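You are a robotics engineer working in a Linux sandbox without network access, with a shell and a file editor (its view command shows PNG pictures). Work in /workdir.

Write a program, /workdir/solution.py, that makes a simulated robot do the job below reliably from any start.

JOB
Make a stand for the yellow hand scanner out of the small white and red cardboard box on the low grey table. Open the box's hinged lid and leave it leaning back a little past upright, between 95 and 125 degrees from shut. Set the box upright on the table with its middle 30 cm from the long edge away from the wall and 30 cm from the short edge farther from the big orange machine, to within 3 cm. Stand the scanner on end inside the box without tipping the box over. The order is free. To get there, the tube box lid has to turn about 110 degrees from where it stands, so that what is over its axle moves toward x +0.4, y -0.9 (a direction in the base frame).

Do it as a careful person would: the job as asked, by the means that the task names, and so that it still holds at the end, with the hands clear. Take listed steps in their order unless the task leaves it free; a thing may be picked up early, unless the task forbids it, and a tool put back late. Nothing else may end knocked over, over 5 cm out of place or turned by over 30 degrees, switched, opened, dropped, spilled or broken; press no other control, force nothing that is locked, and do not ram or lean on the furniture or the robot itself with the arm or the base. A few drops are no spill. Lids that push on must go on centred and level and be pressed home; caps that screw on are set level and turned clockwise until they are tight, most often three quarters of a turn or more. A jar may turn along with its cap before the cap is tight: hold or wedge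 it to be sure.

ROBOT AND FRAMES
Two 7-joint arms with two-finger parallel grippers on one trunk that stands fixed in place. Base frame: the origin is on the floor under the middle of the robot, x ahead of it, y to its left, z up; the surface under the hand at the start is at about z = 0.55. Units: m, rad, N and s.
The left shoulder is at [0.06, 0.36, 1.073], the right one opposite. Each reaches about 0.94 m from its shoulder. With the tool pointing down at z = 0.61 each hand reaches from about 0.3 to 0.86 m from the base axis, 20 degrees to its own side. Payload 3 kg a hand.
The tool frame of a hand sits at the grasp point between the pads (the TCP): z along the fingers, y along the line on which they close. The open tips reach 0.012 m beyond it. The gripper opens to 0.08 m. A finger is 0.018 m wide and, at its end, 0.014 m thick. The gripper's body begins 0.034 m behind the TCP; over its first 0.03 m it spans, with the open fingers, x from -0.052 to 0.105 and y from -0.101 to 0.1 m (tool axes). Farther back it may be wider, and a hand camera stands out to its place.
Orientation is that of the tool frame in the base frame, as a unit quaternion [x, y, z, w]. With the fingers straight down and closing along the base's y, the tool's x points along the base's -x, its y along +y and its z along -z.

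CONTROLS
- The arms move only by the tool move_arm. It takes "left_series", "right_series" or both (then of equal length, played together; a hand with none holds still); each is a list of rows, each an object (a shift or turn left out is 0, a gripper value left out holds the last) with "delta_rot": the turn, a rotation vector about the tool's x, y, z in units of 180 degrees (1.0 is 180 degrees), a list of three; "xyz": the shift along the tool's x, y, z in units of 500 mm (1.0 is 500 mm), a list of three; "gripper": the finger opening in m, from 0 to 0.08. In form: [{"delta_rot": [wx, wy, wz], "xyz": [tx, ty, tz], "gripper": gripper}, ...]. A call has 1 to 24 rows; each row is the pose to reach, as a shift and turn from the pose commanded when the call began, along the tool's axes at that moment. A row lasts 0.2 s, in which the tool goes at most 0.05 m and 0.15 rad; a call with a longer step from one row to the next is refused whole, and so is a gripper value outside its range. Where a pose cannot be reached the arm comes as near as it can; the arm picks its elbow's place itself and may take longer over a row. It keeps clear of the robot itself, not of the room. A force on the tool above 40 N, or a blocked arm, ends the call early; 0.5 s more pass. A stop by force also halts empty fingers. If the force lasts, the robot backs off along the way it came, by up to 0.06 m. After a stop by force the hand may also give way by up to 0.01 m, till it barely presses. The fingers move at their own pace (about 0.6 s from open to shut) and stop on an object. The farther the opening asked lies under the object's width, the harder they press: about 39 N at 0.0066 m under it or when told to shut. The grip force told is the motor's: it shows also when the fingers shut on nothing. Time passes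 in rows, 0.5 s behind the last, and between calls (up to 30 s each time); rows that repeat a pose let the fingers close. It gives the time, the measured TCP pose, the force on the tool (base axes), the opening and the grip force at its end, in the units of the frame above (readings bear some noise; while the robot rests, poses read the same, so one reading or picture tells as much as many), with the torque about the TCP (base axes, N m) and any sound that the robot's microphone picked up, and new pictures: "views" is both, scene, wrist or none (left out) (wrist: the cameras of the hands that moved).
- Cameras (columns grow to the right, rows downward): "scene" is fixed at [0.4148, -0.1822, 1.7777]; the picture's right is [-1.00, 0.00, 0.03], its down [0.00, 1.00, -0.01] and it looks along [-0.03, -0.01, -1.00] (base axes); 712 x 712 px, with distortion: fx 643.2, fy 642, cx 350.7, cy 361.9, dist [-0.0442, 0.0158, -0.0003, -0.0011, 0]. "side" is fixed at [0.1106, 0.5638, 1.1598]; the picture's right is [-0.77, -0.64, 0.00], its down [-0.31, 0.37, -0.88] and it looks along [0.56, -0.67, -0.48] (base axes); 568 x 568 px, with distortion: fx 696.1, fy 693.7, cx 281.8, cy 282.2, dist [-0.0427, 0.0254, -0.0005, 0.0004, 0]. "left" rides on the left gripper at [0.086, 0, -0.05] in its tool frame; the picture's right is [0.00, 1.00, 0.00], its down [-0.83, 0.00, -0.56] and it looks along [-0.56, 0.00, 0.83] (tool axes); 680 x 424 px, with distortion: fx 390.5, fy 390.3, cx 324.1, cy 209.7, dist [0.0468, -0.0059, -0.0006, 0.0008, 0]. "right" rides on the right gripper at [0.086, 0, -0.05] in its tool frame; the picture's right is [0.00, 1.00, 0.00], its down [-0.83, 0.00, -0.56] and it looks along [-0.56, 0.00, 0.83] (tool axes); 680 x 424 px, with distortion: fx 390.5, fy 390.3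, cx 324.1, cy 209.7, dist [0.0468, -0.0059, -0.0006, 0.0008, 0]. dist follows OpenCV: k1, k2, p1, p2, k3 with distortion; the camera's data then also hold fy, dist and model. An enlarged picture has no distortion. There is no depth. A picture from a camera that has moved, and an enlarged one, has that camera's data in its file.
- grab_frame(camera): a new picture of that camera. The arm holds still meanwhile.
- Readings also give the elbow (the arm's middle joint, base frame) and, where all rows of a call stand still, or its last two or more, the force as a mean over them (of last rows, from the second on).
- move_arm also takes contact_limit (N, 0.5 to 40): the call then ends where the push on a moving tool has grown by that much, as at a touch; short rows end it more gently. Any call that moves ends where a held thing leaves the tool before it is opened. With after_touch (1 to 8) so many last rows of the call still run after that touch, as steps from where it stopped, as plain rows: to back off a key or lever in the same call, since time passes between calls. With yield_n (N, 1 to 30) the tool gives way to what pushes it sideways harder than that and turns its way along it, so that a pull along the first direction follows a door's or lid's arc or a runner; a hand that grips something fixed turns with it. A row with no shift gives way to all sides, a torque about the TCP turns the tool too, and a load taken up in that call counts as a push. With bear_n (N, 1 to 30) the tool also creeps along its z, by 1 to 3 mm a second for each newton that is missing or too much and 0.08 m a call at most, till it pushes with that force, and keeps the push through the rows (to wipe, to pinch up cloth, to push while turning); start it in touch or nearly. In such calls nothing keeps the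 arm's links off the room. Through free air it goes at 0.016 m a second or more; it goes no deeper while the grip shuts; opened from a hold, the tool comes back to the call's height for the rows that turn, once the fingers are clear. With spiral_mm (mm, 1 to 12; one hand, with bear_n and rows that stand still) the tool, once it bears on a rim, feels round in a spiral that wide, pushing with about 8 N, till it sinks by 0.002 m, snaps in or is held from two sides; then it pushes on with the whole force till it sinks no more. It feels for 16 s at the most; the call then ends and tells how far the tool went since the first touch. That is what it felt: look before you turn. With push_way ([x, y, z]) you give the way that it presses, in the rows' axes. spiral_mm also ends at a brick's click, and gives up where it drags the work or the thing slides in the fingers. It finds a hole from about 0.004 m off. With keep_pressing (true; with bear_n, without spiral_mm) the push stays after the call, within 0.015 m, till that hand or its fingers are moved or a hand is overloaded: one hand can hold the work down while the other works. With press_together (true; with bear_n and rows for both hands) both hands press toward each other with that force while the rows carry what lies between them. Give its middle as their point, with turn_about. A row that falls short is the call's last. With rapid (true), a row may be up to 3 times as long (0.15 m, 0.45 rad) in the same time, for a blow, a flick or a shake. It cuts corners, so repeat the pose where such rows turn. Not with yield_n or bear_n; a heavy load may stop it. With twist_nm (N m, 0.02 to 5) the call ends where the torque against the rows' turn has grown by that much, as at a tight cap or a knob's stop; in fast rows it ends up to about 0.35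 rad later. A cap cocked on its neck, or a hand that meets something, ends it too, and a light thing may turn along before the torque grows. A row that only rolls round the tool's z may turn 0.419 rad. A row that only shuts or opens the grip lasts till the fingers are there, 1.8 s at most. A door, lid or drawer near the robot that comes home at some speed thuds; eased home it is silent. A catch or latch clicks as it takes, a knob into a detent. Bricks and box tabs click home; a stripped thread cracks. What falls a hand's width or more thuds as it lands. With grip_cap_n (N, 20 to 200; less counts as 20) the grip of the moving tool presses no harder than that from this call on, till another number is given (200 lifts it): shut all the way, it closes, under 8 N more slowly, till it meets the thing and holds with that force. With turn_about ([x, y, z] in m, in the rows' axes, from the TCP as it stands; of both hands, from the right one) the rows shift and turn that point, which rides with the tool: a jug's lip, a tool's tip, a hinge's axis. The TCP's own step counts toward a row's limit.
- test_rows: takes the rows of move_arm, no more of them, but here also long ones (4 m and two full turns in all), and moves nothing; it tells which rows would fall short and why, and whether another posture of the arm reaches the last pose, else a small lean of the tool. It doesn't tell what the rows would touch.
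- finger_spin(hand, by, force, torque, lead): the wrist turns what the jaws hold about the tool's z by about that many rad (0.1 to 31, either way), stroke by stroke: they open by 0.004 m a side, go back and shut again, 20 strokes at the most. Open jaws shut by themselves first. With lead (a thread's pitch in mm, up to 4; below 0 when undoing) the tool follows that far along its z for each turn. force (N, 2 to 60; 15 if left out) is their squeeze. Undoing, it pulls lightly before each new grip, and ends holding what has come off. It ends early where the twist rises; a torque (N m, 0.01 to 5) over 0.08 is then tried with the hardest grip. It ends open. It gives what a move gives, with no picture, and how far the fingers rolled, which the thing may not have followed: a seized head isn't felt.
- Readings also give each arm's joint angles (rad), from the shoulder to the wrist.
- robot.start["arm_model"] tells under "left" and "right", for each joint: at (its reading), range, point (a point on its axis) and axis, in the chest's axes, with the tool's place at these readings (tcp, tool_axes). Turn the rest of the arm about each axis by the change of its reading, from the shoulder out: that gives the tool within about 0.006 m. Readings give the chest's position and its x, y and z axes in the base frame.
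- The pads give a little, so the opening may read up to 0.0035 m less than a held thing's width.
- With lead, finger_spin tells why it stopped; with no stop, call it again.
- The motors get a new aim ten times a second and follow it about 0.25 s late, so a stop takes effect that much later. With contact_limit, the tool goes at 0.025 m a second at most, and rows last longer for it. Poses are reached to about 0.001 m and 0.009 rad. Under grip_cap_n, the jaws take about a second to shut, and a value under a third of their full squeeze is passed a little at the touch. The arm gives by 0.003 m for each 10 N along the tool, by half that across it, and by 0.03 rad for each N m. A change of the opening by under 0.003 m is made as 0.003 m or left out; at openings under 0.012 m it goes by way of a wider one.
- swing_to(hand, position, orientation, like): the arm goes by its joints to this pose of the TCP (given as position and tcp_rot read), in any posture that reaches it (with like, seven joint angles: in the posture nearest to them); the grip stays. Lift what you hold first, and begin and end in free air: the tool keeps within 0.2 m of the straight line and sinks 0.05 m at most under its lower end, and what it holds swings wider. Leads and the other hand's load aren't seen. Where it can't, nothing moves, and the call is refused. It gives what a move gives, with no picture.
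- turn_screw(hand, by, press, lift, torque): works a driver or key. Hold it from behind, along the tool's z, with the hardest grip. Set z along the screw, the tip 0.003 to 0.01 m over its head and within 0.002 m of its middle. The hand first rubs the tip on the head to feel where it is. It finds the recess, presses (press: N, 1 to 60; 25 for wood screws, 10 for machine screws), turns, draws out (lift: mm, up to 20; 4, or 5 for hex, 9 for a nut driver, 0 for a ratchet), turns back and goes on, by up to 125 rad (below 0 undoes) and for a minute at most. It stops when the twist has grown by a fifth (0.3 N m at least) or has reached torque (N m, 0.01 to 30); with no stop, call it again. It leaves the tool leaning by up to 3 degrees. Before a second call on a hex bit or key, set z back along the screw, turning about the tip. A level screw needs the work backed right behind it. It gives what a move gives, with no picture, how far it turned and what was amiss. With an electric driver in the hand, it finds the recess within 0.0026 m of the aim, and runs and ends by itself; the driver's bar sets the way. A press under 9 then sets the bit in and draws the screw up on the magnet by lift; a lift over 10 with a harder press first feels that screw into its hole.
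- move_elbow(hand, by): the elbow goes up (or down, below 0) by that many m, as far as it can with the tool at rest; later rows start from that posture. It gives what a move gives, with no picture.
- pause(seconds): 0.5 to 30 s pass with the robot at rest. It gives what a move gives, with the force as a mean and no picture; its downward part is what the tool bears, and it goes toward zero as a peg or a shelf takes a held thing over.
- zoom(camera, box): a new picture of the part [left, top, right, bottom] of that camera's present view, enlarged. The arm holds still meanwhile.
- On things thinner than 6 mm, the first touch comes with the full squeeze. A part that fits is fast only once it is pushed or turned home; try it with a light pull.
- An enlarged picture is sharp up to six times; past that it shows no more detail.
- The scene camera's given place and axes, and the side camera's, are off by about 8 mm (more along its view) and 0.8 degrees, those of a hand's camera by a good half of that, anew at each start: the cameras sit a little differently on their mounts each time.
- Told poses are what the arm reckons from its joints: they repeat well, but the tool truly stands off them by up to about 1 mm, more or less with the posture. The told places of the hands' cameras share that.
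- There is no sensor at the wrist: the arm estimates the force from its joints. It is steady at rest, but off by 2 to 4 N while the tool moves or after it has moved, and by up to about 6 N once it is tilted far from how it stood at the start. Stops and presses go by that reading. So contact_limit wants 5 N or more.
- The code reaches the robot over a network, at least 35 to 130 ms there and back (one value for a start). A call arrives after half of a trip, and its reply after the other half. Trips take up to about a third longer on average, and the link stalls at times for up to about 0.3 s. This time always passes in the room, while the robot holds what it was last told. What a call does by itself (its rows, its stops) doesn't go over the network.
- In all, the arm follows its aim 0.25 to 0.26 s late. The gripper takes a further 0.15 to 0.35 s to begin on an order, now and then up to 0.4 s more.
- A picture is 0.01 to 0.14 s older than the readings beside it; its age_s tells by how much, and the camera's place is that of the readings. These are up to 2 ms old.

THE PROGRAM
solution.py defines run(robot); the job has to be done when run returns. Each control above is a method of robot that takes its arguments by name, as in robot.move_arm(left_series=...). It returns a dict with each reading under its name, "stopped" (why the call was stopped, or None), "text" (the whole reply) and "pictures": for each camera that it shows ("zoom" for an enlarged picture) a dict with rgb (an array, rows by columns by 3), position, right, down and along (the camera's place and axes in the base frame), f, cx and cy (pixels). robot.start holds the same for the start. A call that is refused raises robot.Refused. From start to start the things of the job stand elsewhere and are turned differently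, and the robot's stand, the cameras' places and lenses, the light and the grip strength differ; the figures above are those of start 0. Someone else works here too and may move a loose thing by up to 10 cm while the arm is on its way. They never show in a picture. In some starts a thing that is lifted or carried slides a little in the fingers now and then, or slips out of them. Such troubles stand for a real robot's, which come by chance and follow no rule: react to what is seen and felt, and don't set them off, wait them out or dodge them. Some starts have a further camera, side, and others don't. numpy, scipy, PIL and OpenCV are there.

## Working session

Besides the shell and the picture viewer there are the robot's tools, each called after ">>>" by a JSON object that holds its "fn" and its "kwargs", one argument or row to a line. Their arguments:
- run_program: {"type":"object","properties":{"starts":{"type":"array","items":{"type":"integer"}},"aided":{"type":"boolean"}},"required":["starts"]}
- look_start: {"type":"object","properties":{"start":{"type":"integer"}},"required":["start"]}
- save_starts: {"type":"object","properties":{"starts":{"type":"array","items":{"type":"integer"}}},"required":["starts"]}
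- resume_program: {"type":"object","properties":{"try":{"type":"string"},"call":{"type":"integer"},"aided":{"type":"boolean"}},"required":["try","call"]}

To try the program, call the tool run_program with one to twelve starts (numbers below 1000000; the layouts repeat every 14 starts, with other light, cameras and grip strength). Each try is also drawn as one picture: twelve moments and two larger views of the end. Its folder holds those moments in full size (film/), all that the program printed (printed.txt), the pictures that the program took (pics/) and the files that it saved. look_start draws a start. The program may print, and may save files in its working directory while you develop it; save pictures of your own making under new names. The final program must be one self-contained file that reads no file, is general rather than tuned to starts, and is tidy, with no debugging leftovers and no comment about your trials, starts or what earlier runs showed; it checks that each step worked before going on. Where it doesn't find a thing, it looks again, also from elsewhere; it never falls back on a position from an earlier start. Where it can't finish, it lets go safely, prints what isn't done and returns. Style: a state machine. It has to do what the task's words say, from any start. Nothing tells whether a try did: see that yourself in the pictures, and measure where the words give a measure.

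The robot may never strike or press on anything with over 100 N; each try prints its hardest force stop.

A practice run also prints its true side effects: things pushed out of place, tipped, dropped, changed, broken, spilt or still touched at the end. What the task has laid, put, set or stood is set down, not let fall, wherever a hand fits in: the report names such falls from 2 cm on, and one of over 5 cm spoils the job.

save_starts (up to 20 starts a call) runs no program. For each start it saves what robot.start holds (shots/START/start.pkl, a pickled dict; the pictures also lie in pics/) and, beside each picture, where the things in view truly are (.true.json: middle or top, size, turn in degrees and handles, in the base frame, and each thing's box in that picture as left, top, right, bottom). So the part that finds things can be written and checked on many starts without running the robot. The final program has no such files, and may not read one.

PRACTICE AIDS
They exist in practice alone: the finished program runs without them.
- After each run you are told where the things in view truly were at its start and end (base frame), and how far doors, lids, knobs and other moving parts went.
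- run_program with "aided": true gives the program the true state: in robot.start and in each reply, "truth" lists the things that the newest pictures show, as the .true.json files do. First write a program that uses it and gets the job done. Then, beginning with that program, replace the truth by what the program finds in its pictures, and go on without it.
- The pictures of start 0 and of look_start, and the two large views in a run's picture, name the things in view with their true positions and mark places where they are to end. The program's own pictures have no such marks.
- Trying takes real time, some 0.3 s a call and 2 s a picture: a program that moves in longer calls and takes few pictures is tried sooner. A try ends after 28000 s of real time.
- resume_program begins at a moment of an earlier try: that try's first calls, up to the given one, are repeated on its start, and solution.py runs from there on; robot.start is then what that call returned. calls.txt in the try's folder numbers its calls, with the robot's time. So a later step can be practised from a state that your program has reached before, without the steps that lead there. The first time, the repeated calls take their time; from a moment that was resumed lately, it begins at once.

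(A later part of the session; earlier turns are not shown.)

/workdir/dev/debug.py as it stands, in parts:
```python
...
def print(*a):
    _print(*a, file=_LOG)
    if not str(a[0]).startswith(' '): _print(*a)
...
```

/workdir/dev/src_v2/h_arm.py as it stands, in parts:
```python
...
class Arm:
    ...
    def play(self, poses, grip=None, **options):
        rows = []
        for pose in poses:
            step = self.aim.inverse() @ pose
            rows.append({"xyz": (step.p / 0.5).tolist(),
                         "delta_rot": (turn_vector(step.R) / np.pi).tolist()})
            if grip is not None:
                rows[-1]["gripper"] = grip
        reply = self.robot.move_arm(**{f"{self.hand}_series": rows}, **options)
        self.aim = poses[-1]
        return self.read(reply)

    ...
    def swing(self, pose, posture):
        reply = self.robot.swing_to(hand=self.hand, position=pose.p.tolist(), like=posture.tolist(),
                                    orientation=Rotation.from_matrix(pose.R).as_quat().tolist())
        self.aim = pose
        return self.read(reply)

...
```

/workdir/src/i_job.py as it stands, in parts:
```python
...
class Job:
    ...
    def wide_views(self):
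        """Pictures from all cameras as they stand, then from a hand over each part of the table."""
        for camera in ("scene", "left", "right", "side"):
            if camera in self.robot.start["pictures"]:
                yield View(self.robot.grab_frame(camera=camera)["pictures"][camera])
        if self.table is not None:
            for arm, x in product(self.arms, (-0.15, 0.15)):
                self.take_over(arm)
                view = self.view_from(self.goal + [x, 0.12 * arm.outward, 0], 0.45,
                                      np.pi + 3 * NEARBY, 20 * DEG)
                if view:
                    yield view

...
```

View /workdir/runs/031_start92/film.png

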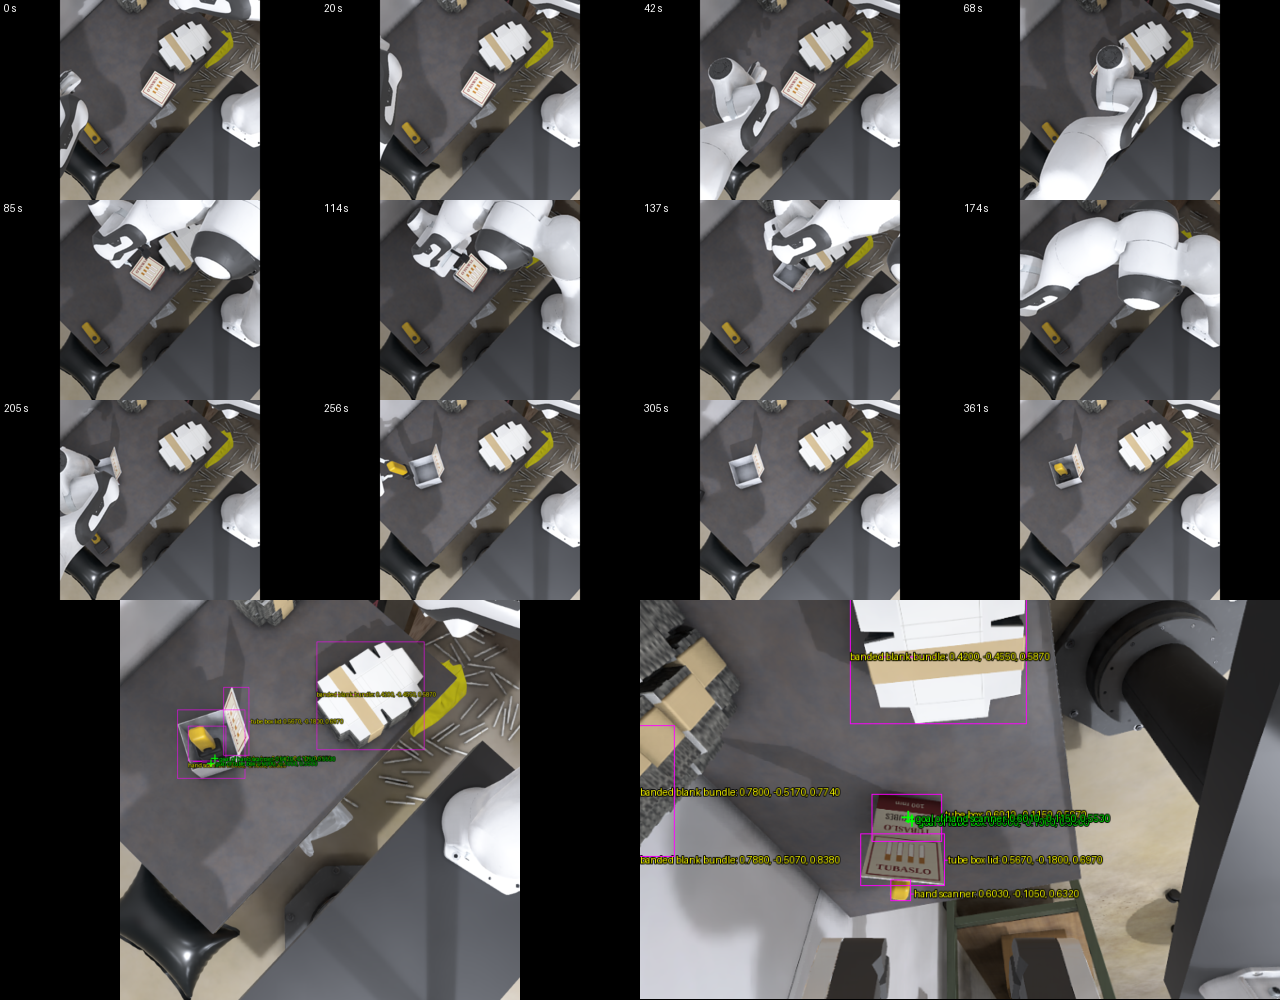

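```bash
cd /workdir && sed -n '85,190p' runs/031_start92/calls.txt | sed 's/ s / /' | paste -sd'|'; ls runs/031_start92/pics | grep png | paste -sd' '; echo; sed -n '60,433p' runs/031_start84/calls.txt | sed 's/ s / /; s/swing_to/sw/; s/move_arm/mv/; s/grab_frame/pic/' | paste -sd'|'
```

```text
85 150.3 move_arm|86 150.3 grab_frame|87 156.4 move_arm|88 156.5 grab_frame|89 158.5 move_arm|90 159.7 move_arm|91 165.1 move_arm|92 165.9 move_arm|93 167.2 move_arm|94 168.4 move_arm|95 171.1 move_arm|96 172.8 swing_to|97 174.4 swing_to|98 176.1 swing_to|99 177.8 swing_to|100 177.9 grab_frame|101 179.9 swing_to|102 181.5 swing_to|103 183.2 swing_to|104 184.8 swing_to|105 186.5 swing_to|106 188.1 swing_to|107 188.3 grab_frame|108 188.6 grab_frame|109 192.0 swing_to|110 193.3 swing_to|111 195.1 swing_to|112 197.3 swing_to|113 198.8 swing_to|114 200.4 swing_to|115 202.0 swing_to|116 202.1 grab_frame|117 203.9 swing_to|118 205.4 swing_to|119 205.5 grab_frame|120 205.7 grab_frame|121 208.4 swing_to|122 210.1 swing_to|123 212.7 move_arm|124 212.8 grab_frame|125 215.6 move_arm|126 217.3 move_arm|127 219.1 move_arm|128 219.9 move_arm|129 221.3 move_arm|130 224.1 move_arm|131 225.2 swing_to|132 226.5 swing_to|133 226.6 grab_frame|134 228.4 swing_to|135 230.0 swing_to|136 230.1 grab_frame|137 230.4 grab_frame|138 232.7 swing_to|139 234.2 swing_to|140 236.8 move_arm|141 236.9 grab_frame|142 239.6 move_arm|143 241.7 move_arm|144 243.3 move_arm|145 243.5 grab_frame|146 248.4 swing_to|147 249.7 swing_to|148 251.0 swing_to|149 252.4 swing_to|150 253.8 swing_to|151 255.2 swing_to|152 256.1 move_arm|153 256.2 grab_frame|154 257.0 move_arm|155 257.1 grab_frame|156 259.6 move_arm|157 263.4 swing_to|158 264.9 swing_to|159 266.3 swing_to|160 267.5 swing_to|161 268.6 swing_to|162 269.7 swing_to|163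 270.9 swing_to|164 271.0 grab_frame|165 271.6 grab_frame|166 274.0 move_arm|167 276.4 swing_to|168 277.4 swing_to|169 278.6 swing_to|170 279.8 swing_to|171 279.9 grab_frame|172 289.5 move_arm|173 292.9 move_arm|174 294.1 move_arm|175 295.9 move_arm|176 297.3 swing_to|177 298.8 swing_to|178 299.0 grab_frame|179 300.7 swing_to|180 302.1 swing_to|181 302.2 grab_frame|182 305.5 swing_to|183 306.9 swing_to|184 308.4 swing_to|185 309.9 swing_to|186 310.0 grab_frame|187 310.4 grab_frame|188 312.8 swing_to|189 314.6 swing_to|190 316.4 move_arm
000_left.png 000_right.png 000_scene.png 000_side.png 004_scene.png 013_left.png 017_left.png 020_left.png 024_left.png 027_left.png 031_left.png 032_right.png 037_right.png 042_left.png 046_left.png 047_right.png 059_right.png 063_right.png 066_right.png 070_right.png 074_right.png 075_left.png 080_right.png 081_left.png 083_left.png 092_right.png 101_right.png 102_left.png 107_left.png 110_left.png 124_right.png 132_right.png 133_left.png 142_left.png 145_left.png 147_right.png 151_left.png 161_left.png 165_left.png 166_right.png 170_left.png 175_left.png 183_right.png 186_left.png 196_left.png 197_left.png 203_left.png 211_left.png 214_left.png 220_left.png 221_right.png 225_left.png 230_left.png 236_right.png 237_left.png 239_right.png 240_left.png 248_left.png 251_left.png 254_left.png 255_right.png 259_right.png

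60 102.3 pic|61 105.6 sw|62 107.1 sw|63 108.6 sw|64 110.1 sw|65 111.6 sw|66 113.1 sw|67 115.6 sw|68 117.5 sw|69 117.5 pic|70 120.2 sw|71 121.7 sw|72 121.8 pic|73 124.1 sw|74 125.5 sw|75 126.9 sw|76 126.9 pic|77 132.6 sw|78 133.9 sw|79 135.3 sw|80 135.3 pic|81 136.9 sw|82 138.2 sw|83 138.2 pic|84 138.5 pic|85 141.3 sw|86 143.0 sw|87 145.6 mv|88 145.7 pic|89 148.5 mv|90 150.1 sw|91 151.7 sw|92 151.8 pic|93 153.3 sw|94 154.5 sw|95 154.8 pic|96 155.1 pic|97 158.1 sw|98 159.5 sw|99 160.9 sw|100 162.4 sw|101 164.9 mv|102 165.0 pic|103 167.7 mv|104 169.4 mv|105 171.0 mv|106 171.1 pic|107 175.0 sw|108 176.2 sw|109 177.3 sw|110 178.5 sw|111 179.9 sw|112 180.7 mv|113 182.0 mv|114 184.0 mv|115 185.6 sw|116 187.0 sw|117 188.4 sw|118 189.8 sw|119 189.8 pic|120 191.5 sw|121 192.8 sw|122 192.9 pic|123 195.7 sw|124 197.0 sw|125 198.3 sw|126 199.7 sw|127 199.7 pic|128 200.0 pic|129 202.3 sw|130 203.8 sw|131 206.2 mv|132 206.2 pic|133 209.1 mv|134 210.4 mv|135 212.0 mv|136 212.1 pic|137 217.0 sw|138 218.3 sw|139 219.7 sw|140 221.3 sw|141 222.1 mv|142 223.4 mv|143 226.2 mv|144 227.7 sw|145 229.2 sw|146 229.3 pic|147 231.0 sw|148 232.4 sw|149 232.5 pic|150 235.5 sw|151 236.9 sw|152 238.3 sw|153 239.7 sw|154 239.7 pic|155 246.6 pic|156 249.1 sw|157 250.4 sw|158 252.8 mv|159 252.9 pic|160 255.7 mv|161 257.1 mv|162 258.6 mv|163 258.8 pic|164 259.2 pic|165 261.9 sw|166 263.0 sw|167 264.1 sw|168 264.2 pic|169 265.6 mv|170 269.0 mv|171 270.2 mv|172 273.4 mv|173 274.7 sw|174 275.9 sw|175 276.0 pic|176 277.6 sw|177 278.9 sw|178 279.0 pic|179 282.1 sw|180 283.6 sw|181 283.7 pic|182 284.0 pic|183 290.8 sw|184 292.9 sw|185 295.0 sw|186 297.1 sw|187 298.6 sw|188 300.3 sw|189 301.8 sw|190 304.1 sw|191 304.2 pic|192 305.8 sw|193 308.0 sw|194 308.0 pic|195 310.9 sw|196 312.2 sw|197 313.6 sw|198 315.1 sw|199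 315.2 pic|200 315.4 pic|201 321.9 sw|202 323.3 sw|203 324.2 mv|204 324.3 pic|205 330.3 mv|206 330.4 pic|207 332.4 mv|208 333.8 mv|209 336.9 mv|210 338.1 mv|211 339.1 mv|212 341.7 mv|213 343.2 sw|214 344.5 sw|215 344.6 pic|216 346.1 sw|217 347.5 sw|218 347.6 pic|219 350.5 sw|220 351.9 sw|221 353.4 sw|222 354.8 sw|223 354.9 pic|224 355.2 pic|225 358.1 sw|226 359.6 sw|227 361.1 sw|228 362.6 sw|229 364.2 sw|230 365.6 sw|231 367.1 sw|232 368.5 sw|233 370.7 sw|234 372.1 sw|235 372.1 pic|236 373.8 sw|237 375.2 sw|238 375.2 pic|239 378.6 sw|240 380.5 sw|241 380.6 pic|242 380.9 pic|243 383.7 sw|244 385.2 sw|245 387.6 mv|246 387.6 pic|247 390.5 mv|248 392.6 mv|249 394.3 mv|250 394.4 pic|251 399.6 sw|252 400.3 mv|253 401.7 mv|254 404.7 mv|255 405.8 sw|256 406.8 sw|257 406.8 pic|258 408.4 sw|259 409.8 sw|260 409.9 pic|261 412.8 sw|262 414.1 sw|263 415.5 sw|264 416.9 sw|265 416.9 pic|266 417.2 pic|267 419.7 sw|268 421.1 sw|269 423.5 mv|270 423.6 pic|271 426.4 mv|272 427.8 mv|273 429.4 mv|274 429.4 pic|275 434.4 sw|276 435.7 sw|277 436.9 sw|278 438.2 sw|279 439.6 sw|280 441.0 sw|281 442.4 sw|282 443.8 sw|283 444.6 mv|284 444.6 pic|285 444.8 pic|286 446.2 sw|287 447.0 mv|288 447.1 pic|289 447.2 pic|290 449.2 mv|291 449.3 pic|292 449.4 pic|293 451.1 sw|294 451.9 mv|295 451.9 pic|296 452.0 pic|297 453.6 sw|298 454.3 mv|299 454.4 pic|300 454.5 pic|301 456.6 mv|302 456.7 pic|303 456.8 pic|304 458.4 sw|305 459.2 mv|306 459.3 pic|307 459.4 pic|308 460.9 sw|309 461.7 mv|310 461.7 pic|311 461.9 pic|312 463.9 mv|313 464.0 pic|314 464.1 pic|315 465.8 sw|316 466.6 mv|317 466.7 pic|318 466.8 pic|319 468.3 sw|320 469.1 mv|321 469.1 pic|322 469.2 pic|323 471.3 mv|324 471.4 pic|325 471.4 pic|326 473.1 sw|327 473.9 mv|328 473.9 pic|329 474.0 pic|330 475.6 sw|331 476.3 mv|332 476.4 pic|333 476.5 pic|334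 478.6 mv|335 478.6 pic|336 478.8 pic|337 480.9 sw|338 481.9 sw|339 482.7 mv|340 482.7 pic|341 482.8 pic|342 484.3 sw|343 485.1 mv|344 485.1 pic|345 485.2 pic|346 487.3 mv|347 487.4 pic|348 487.5 pic|349 489.2 sw|350 489.9 mv|351 490.0 pic|352 490.1 pic|353 491.6 sw|354 492.4 mv|355 492.4 pic|356 492.5 pic|357 494.6 mv|358 494.7 pic|359 494.8 pic|360 496.4 sw|361 497.2 mv|362 497.3 pic|363 497.4 pic|364 498.8 sw|365 499.6 mv|366 499.7 pic|367 499.8 pic|368 501.9 mv|369 501.9 pic|370 502.0 pic|371 503.6 sw|372 504.4 mv|373 504.5 pic|374 504.6 pic|375 506.1 sw|376 506.8 mv|377 506.9 pic|378 507.0 pic|379 509.0 mv|380 509.1 pic|381 509.2 pic|382 511.6 sw|383 513.1 mv|384 513.2 pic|385 513.3 pic|386 514.9 sw|387 515.7 mv|388 515.8 pic|389 515.9 pic|390 518.1 mv|391 518.1 pic|392 518.2 pic|393 520.6 sw|394 522.2 mv|395 522.2 pic|396 522.4 pic|397 523.9 sw|398 524.6 mv|399 524.7 pic|400 524.8 pic|401 526.9 mv|402 527.0 pic|403 527.1 pic|404 528.7 sw|405 529.5 mv|406 529.6 pic|407 529.7 pic|408 531.2 sw|409 531.9 mv|410 532.0 pic|411 532.1 pic|412 534.2 mv|413 534.2 pic|414 534.4 pic|415 538.8 mv|416 543.1 mv|417 544.2 mv|418 547.4 mv|419 549.0 sw|420 550.5 sw|421 552.0 sw|422 553.5 sw|423 553.6 pic|424 555.7 sw|425 557.5 sw|426 557.6 pic|427 561.2 sw|428 562.9 sw|429 562.9 pic|430 563.2 pic|431 565.1 sw|432 566.8 sw|433 567.1 pic
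```

```bash
cd /workdir && ls runs/031_start84/pics | grep png | tail -75 | paste -sd' '; python3 - <<'EOF'
import cv2,numpy as np,glob
def tile(fs,out,n,sc):
    ims=[]
    for f in fs:
        im=cv2.resize(cv2.imread(f),None,fx=sc,fy=sc,interpolation=cv2.INTER_AREA); cv2.putText(im,f.split('/')[-1],(4,16),0,0.55,(0,255,0),1); ims.append(im)
    while len(ims)%n: ims.append(ims[0]*0)
    cv2.imwrite(out,np.vstack([np.hstack(ims[k:k+n]) for k in range(0,len(ims),n)]))
d='runs/031_start92/pics/'
tile([d+x+'.png' for x in '166_right 183_right 221_right 175_left 186_left 165_left'.split()],'view/a.png',3,0.75)
fs=sorted(glob.glob('runs/031_start84/pics/*_left.png')); 
fs=[f for f in fs if 300<int(f.split('/')[-1][:3])]
print([f.split('/')[-1][:3] for f in fs])
tile(fs[:12],'view/b.png',4,0.6)
EOF
sed -n '/^def find_grasp/,/^# ----/p' solution.py; sed -n '/^class Sight/,/^def resting/p;/^FREE_MOVES/,/^def resting_guesses/p;/^def best_scanner/,/^def find_grasp/p' solution.py
```

```text
328_right.png 329_left.png 331_right.png 332_left.png 335_right.png 336_left.png 339_right.png 340_left.png 342_right.png 343_left.png 347_right.png 348_left.png 351_right.png 352_left.png 354_right.png 355_left.png 358_right.png 359_left.png 362_right.png 363_left.png 365_right.png 366_left.png 369_right.png 370_left.png 373_right.png 374_left.png 376_right.png 377_left.png 381_right.png 382_left.png 386_right.png 387_left.png 389_right.png 390_left.png 393_right.png 394_left.png 397_right.png 398_left.png 400_right.png 401_left.png 404_right.png 405_left.png 408_right.png 409_left.png 411_right.png 412_left.png 415_right.png 416_left.png 419_right.png 420_left.png 422_right.png 423_left.png 427_right.png 428_left.png 431_right.png 432_left.png 434_right.png 435_left.png 438_right.png 439_left.png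 442_right.png 443_left.png 445_right.png 446_left.png 449_right.png 450_left.png 453_right.png 454_left.png 456_right.png 457_left.png 467_left.png 470_left.png 473_left.png 474_right.png 477_right.png
['304', '309', '313', '325', '329', '332', '336', '340', '343', '348', '352', '355', '359', '363', '366', '370', '374', '377', '382', '387', '390', '394', '398', '401', '405', '409', '412', '416', '420', '423', '428', '432', '435', '439', '443', '446', '450', '454', '457', '467', '470', '473']
def find_grasp(view, tool, grasp):
    """The grasp that the hand's own picture shows, and the share of the handle that is yellow.

    The scanner can slide and turn between the pads; a sideways shift is only the camera's error.
    Glare hides some of the yellow, so the handle's edges count as well.
    """
    yellow = yellowness(view) > 0.21
    light = np.log(blur(view.rgb, 1.0) + 12)
    edges = np.tanh(np.linalg.norm(np.roll(light, 2, 1) - np.roll(light, -2, 1), axis=2) / 0.4)

    def shape(slip):
        return handle_shape(view, tool.nudged([*slip[:3], 0, slip[3], 0]) @ grasp.inverse())

    def score(slip):
        inside = shape(slip)
        rim = inside != np.roll(inside, 1, 1)
        return (np.sum(1.5 * yellow[inside] - 0.5) + 25 * edges[rim].sum()
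                - 1e5 * np.linalg.norm(slip[:3]))

    slip = max(np.array(list(product((0, -0.012, 0.012), [0], (0, -0.012, 0.012, 0.024),
                                     np.arange(-90, 31, 10) * DEG))), key=score)
    steps = np.array(list(product((0, -1, 1), repeat=4))) * [0.004, 0.001, 0.004, 4 * DEG]
    for _ in range(10):
        better = max((near for near in slip + steps if abs(near[1]) < 0.0041), key=score)
        slip, steps = better, steps / (2 if np.all(better == slip) else 1)
    change = BASE.nudged([slip[0], 0, slip[2], 0, slip[3], 0])
    return grasp @ change.inverse(), yellow[shape(slip)].mean()


# --------------------------------------------------------------------------
FREE_MOVES = np.diag([0.001] * 3 + [0.02] * 3)


def scanner_sights(view, place, reach):
    """The yellow patches of about the handle's size within reach of the place, largest first."""
    sights = []
    for mask in yellow_patches(view):
        pixels = np.argwhere(mask)[:, ::-1]
        off = np.linalg.norm(view.on_level(pixels.mean(0), place[2]) - place)
        area = len(pixels) / view.scale(place) ** 2
        border = border_of(view, mask)
        if off < reach and 0.0006 < area < 0.009 and len(border) > 30:
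            sights.append((area, Sight(view, mask, border)))
    return [sight for _, sight in sorted(sights, key=lambda pair: -pair[0])]


def resting_guesses(sight):
def best_scanner(sights, guesses, moves_of):
    """The best of the guesses once each is fitted to the sights, and its match."""
    fits = [fit_scanner(sights, guess, moves_of(guess)) for guess in guesses]
    matches = [np.mean([scanner_match(sight, fit) for sight in sights]) for fit in fits]
    best = np.argmax([match + 0.02 * (fit.R[2, 2] > 0.9) for fit, match in zip(fits, matches)])
    return fits[best], matches[best]


def find_scanner(view, place, reach):
    """Seek the scanner at rest on the table near the place: its pose, match and sight."""
    found = [(*best_scanner([sight], resting_guesses(sight), table_moves), sight)
             for sight in scanner_sights(view, place, reach)]
    return max(found, key=lambda one: one[1], default=(None, 0.0, None))


def locate_scanner(sights):
    """The scanner's pose from several sights, and its match: at rest, unless it clearly leans."""
    guesses = resting_guesses(sights[-1])
    level, level_match = best_scanner(sights, guesses, table_moves)
    free, free_match = best_scanner(sights, guesses, lambda _: FREE_MOVES)
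    return (free, free_match) if free_match > level_match + 0.08 else (level, level_match)


def find_grasp(view, tool, grasp):
```

View /workdir/view/a.png

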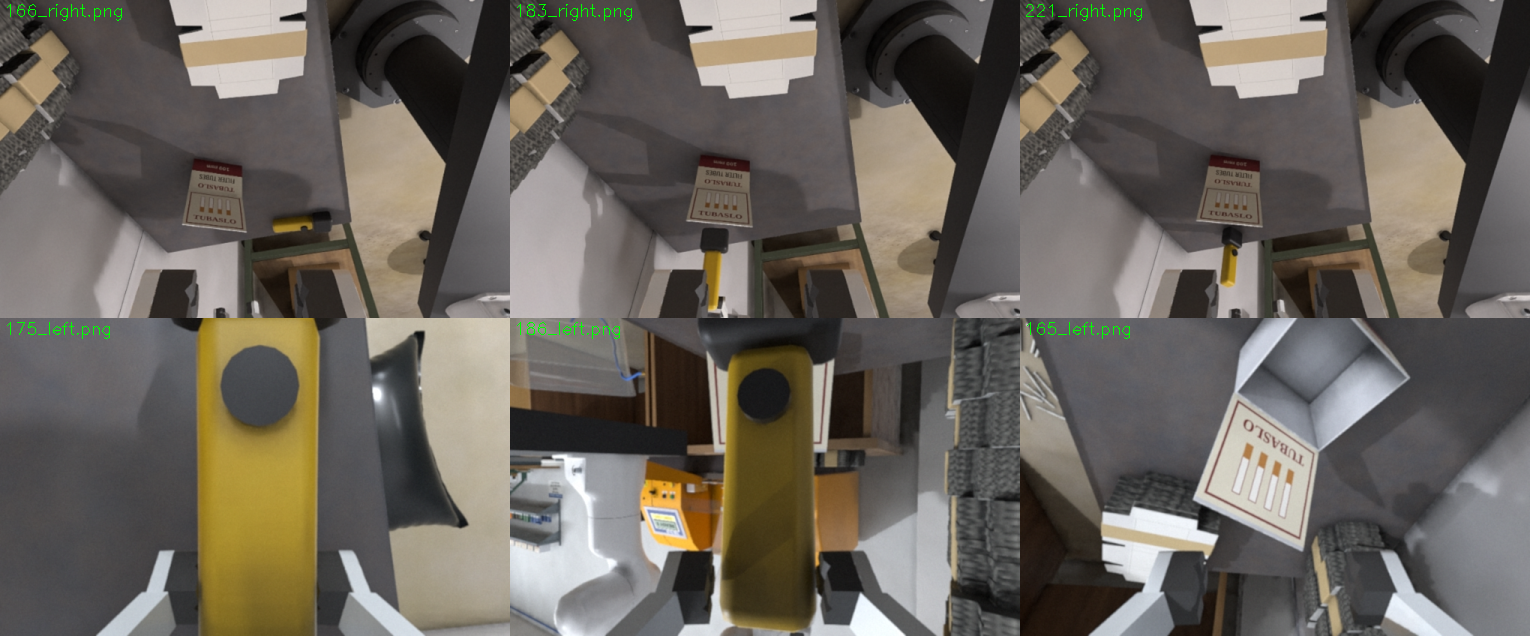

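View /workdir/view/b.png

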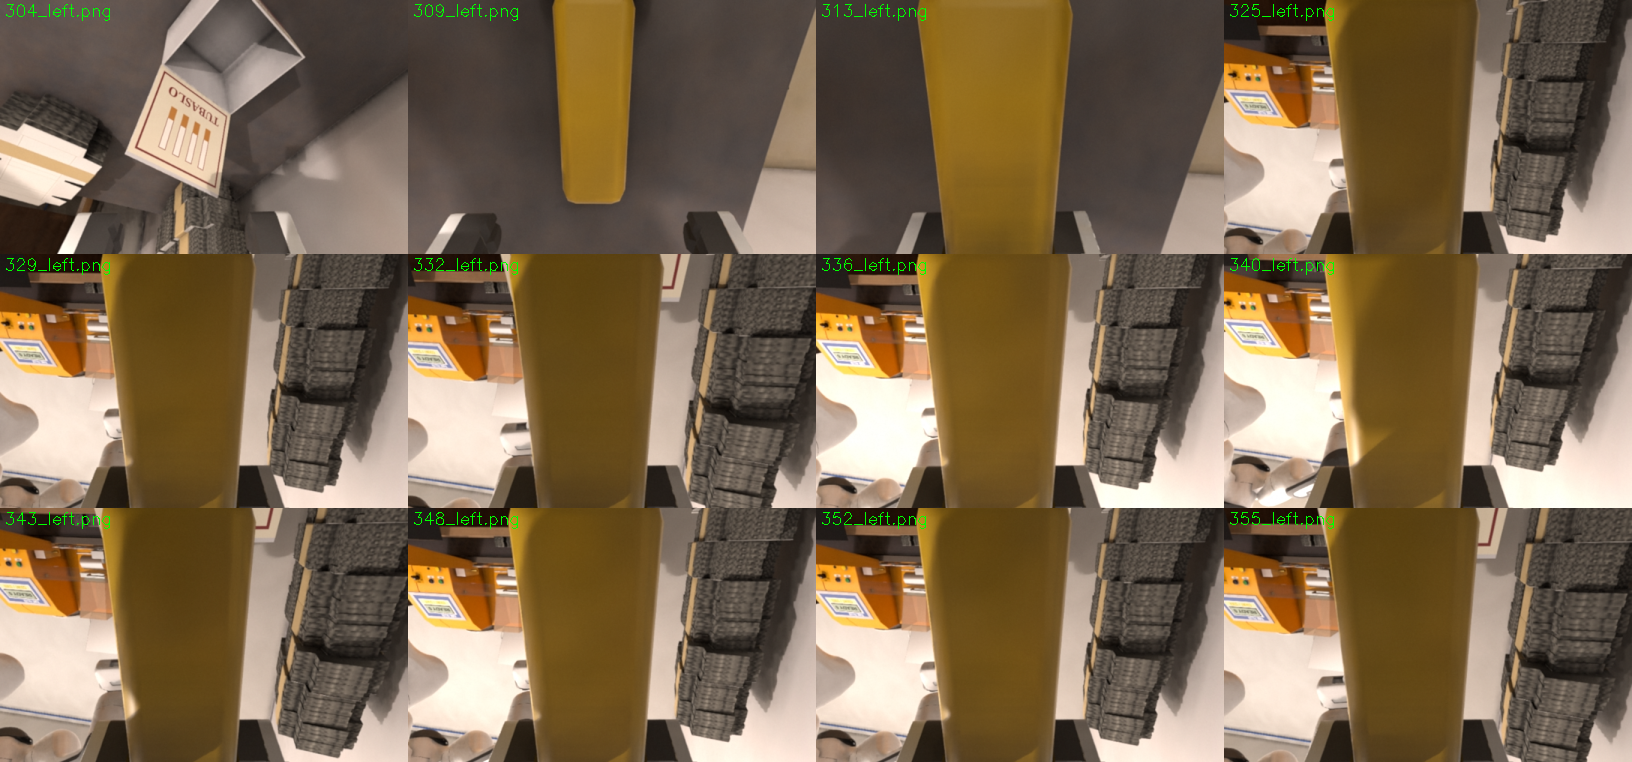

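```bash
cd /workdir && ls && ls src dev runs | head -120 && cmp solution.py dev/final_v3.py && echo same
```

```text
dev
pics
runs
shots
solution.py
src
start0
view
dev:
build.sh
common.py
data.py
debug.py
ed.py
ev.sh
exp1.py
exp2.py
exp3.py
exp4.py
fault.py
final_v1.py
final_v2.py
final_v3.py
force_lay.py
kin0.py
lib0.py
meas1.py
mont.py
mount10.npy
ov.py
sc.sh
src_v2
t_box.py
t_carry.py
t_carry_plot.py
t_col.py
t_g.py
t_g2.py
t_h.py
t_h2.py
t_h3.py
t_h4.py
t_head.py
t_head2.py
t_head3.py
t_lay.py
t_loc.py
t_plan.py
t_plan2.py
t_rect.py
t_sc.py
t_sc2.py
t_sim.py
t_stuck.py
t_tab.py
t_v.py
t_why.py

runs:
002_start10
003_start10
004_start10
005_start10
008_start10
009_start10
010_start0
010_start1
010_start2
010_start3
010_start4
010_start5
010_start6
011_start11
011_start12
011_start13
011_start4
011_start6
011_start7
011_start8
011_start9
012_start4
012_start6
012_start7
012_start9
013_start14
013_start15
013_start16
013_start17
013_start18
013_start19
013_start20
013_start21
013_start22
013_start23
013_start24
013_start25
014_start26
014_start27
014_start28
014_start29
014_start30
014_start31
014_start32
014_start33
015_start34
015_start35
015_start36
015_start37
015_start38
015_start39
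015_start40
015_start41
016_start42
016_start43
016_start44
016_start45
016_start46
017_start60
017_start61
017_start62
017_start63
017_start64
017_start65
017_start66
017_start67
017_start68
017_start69
017_start70
same
```

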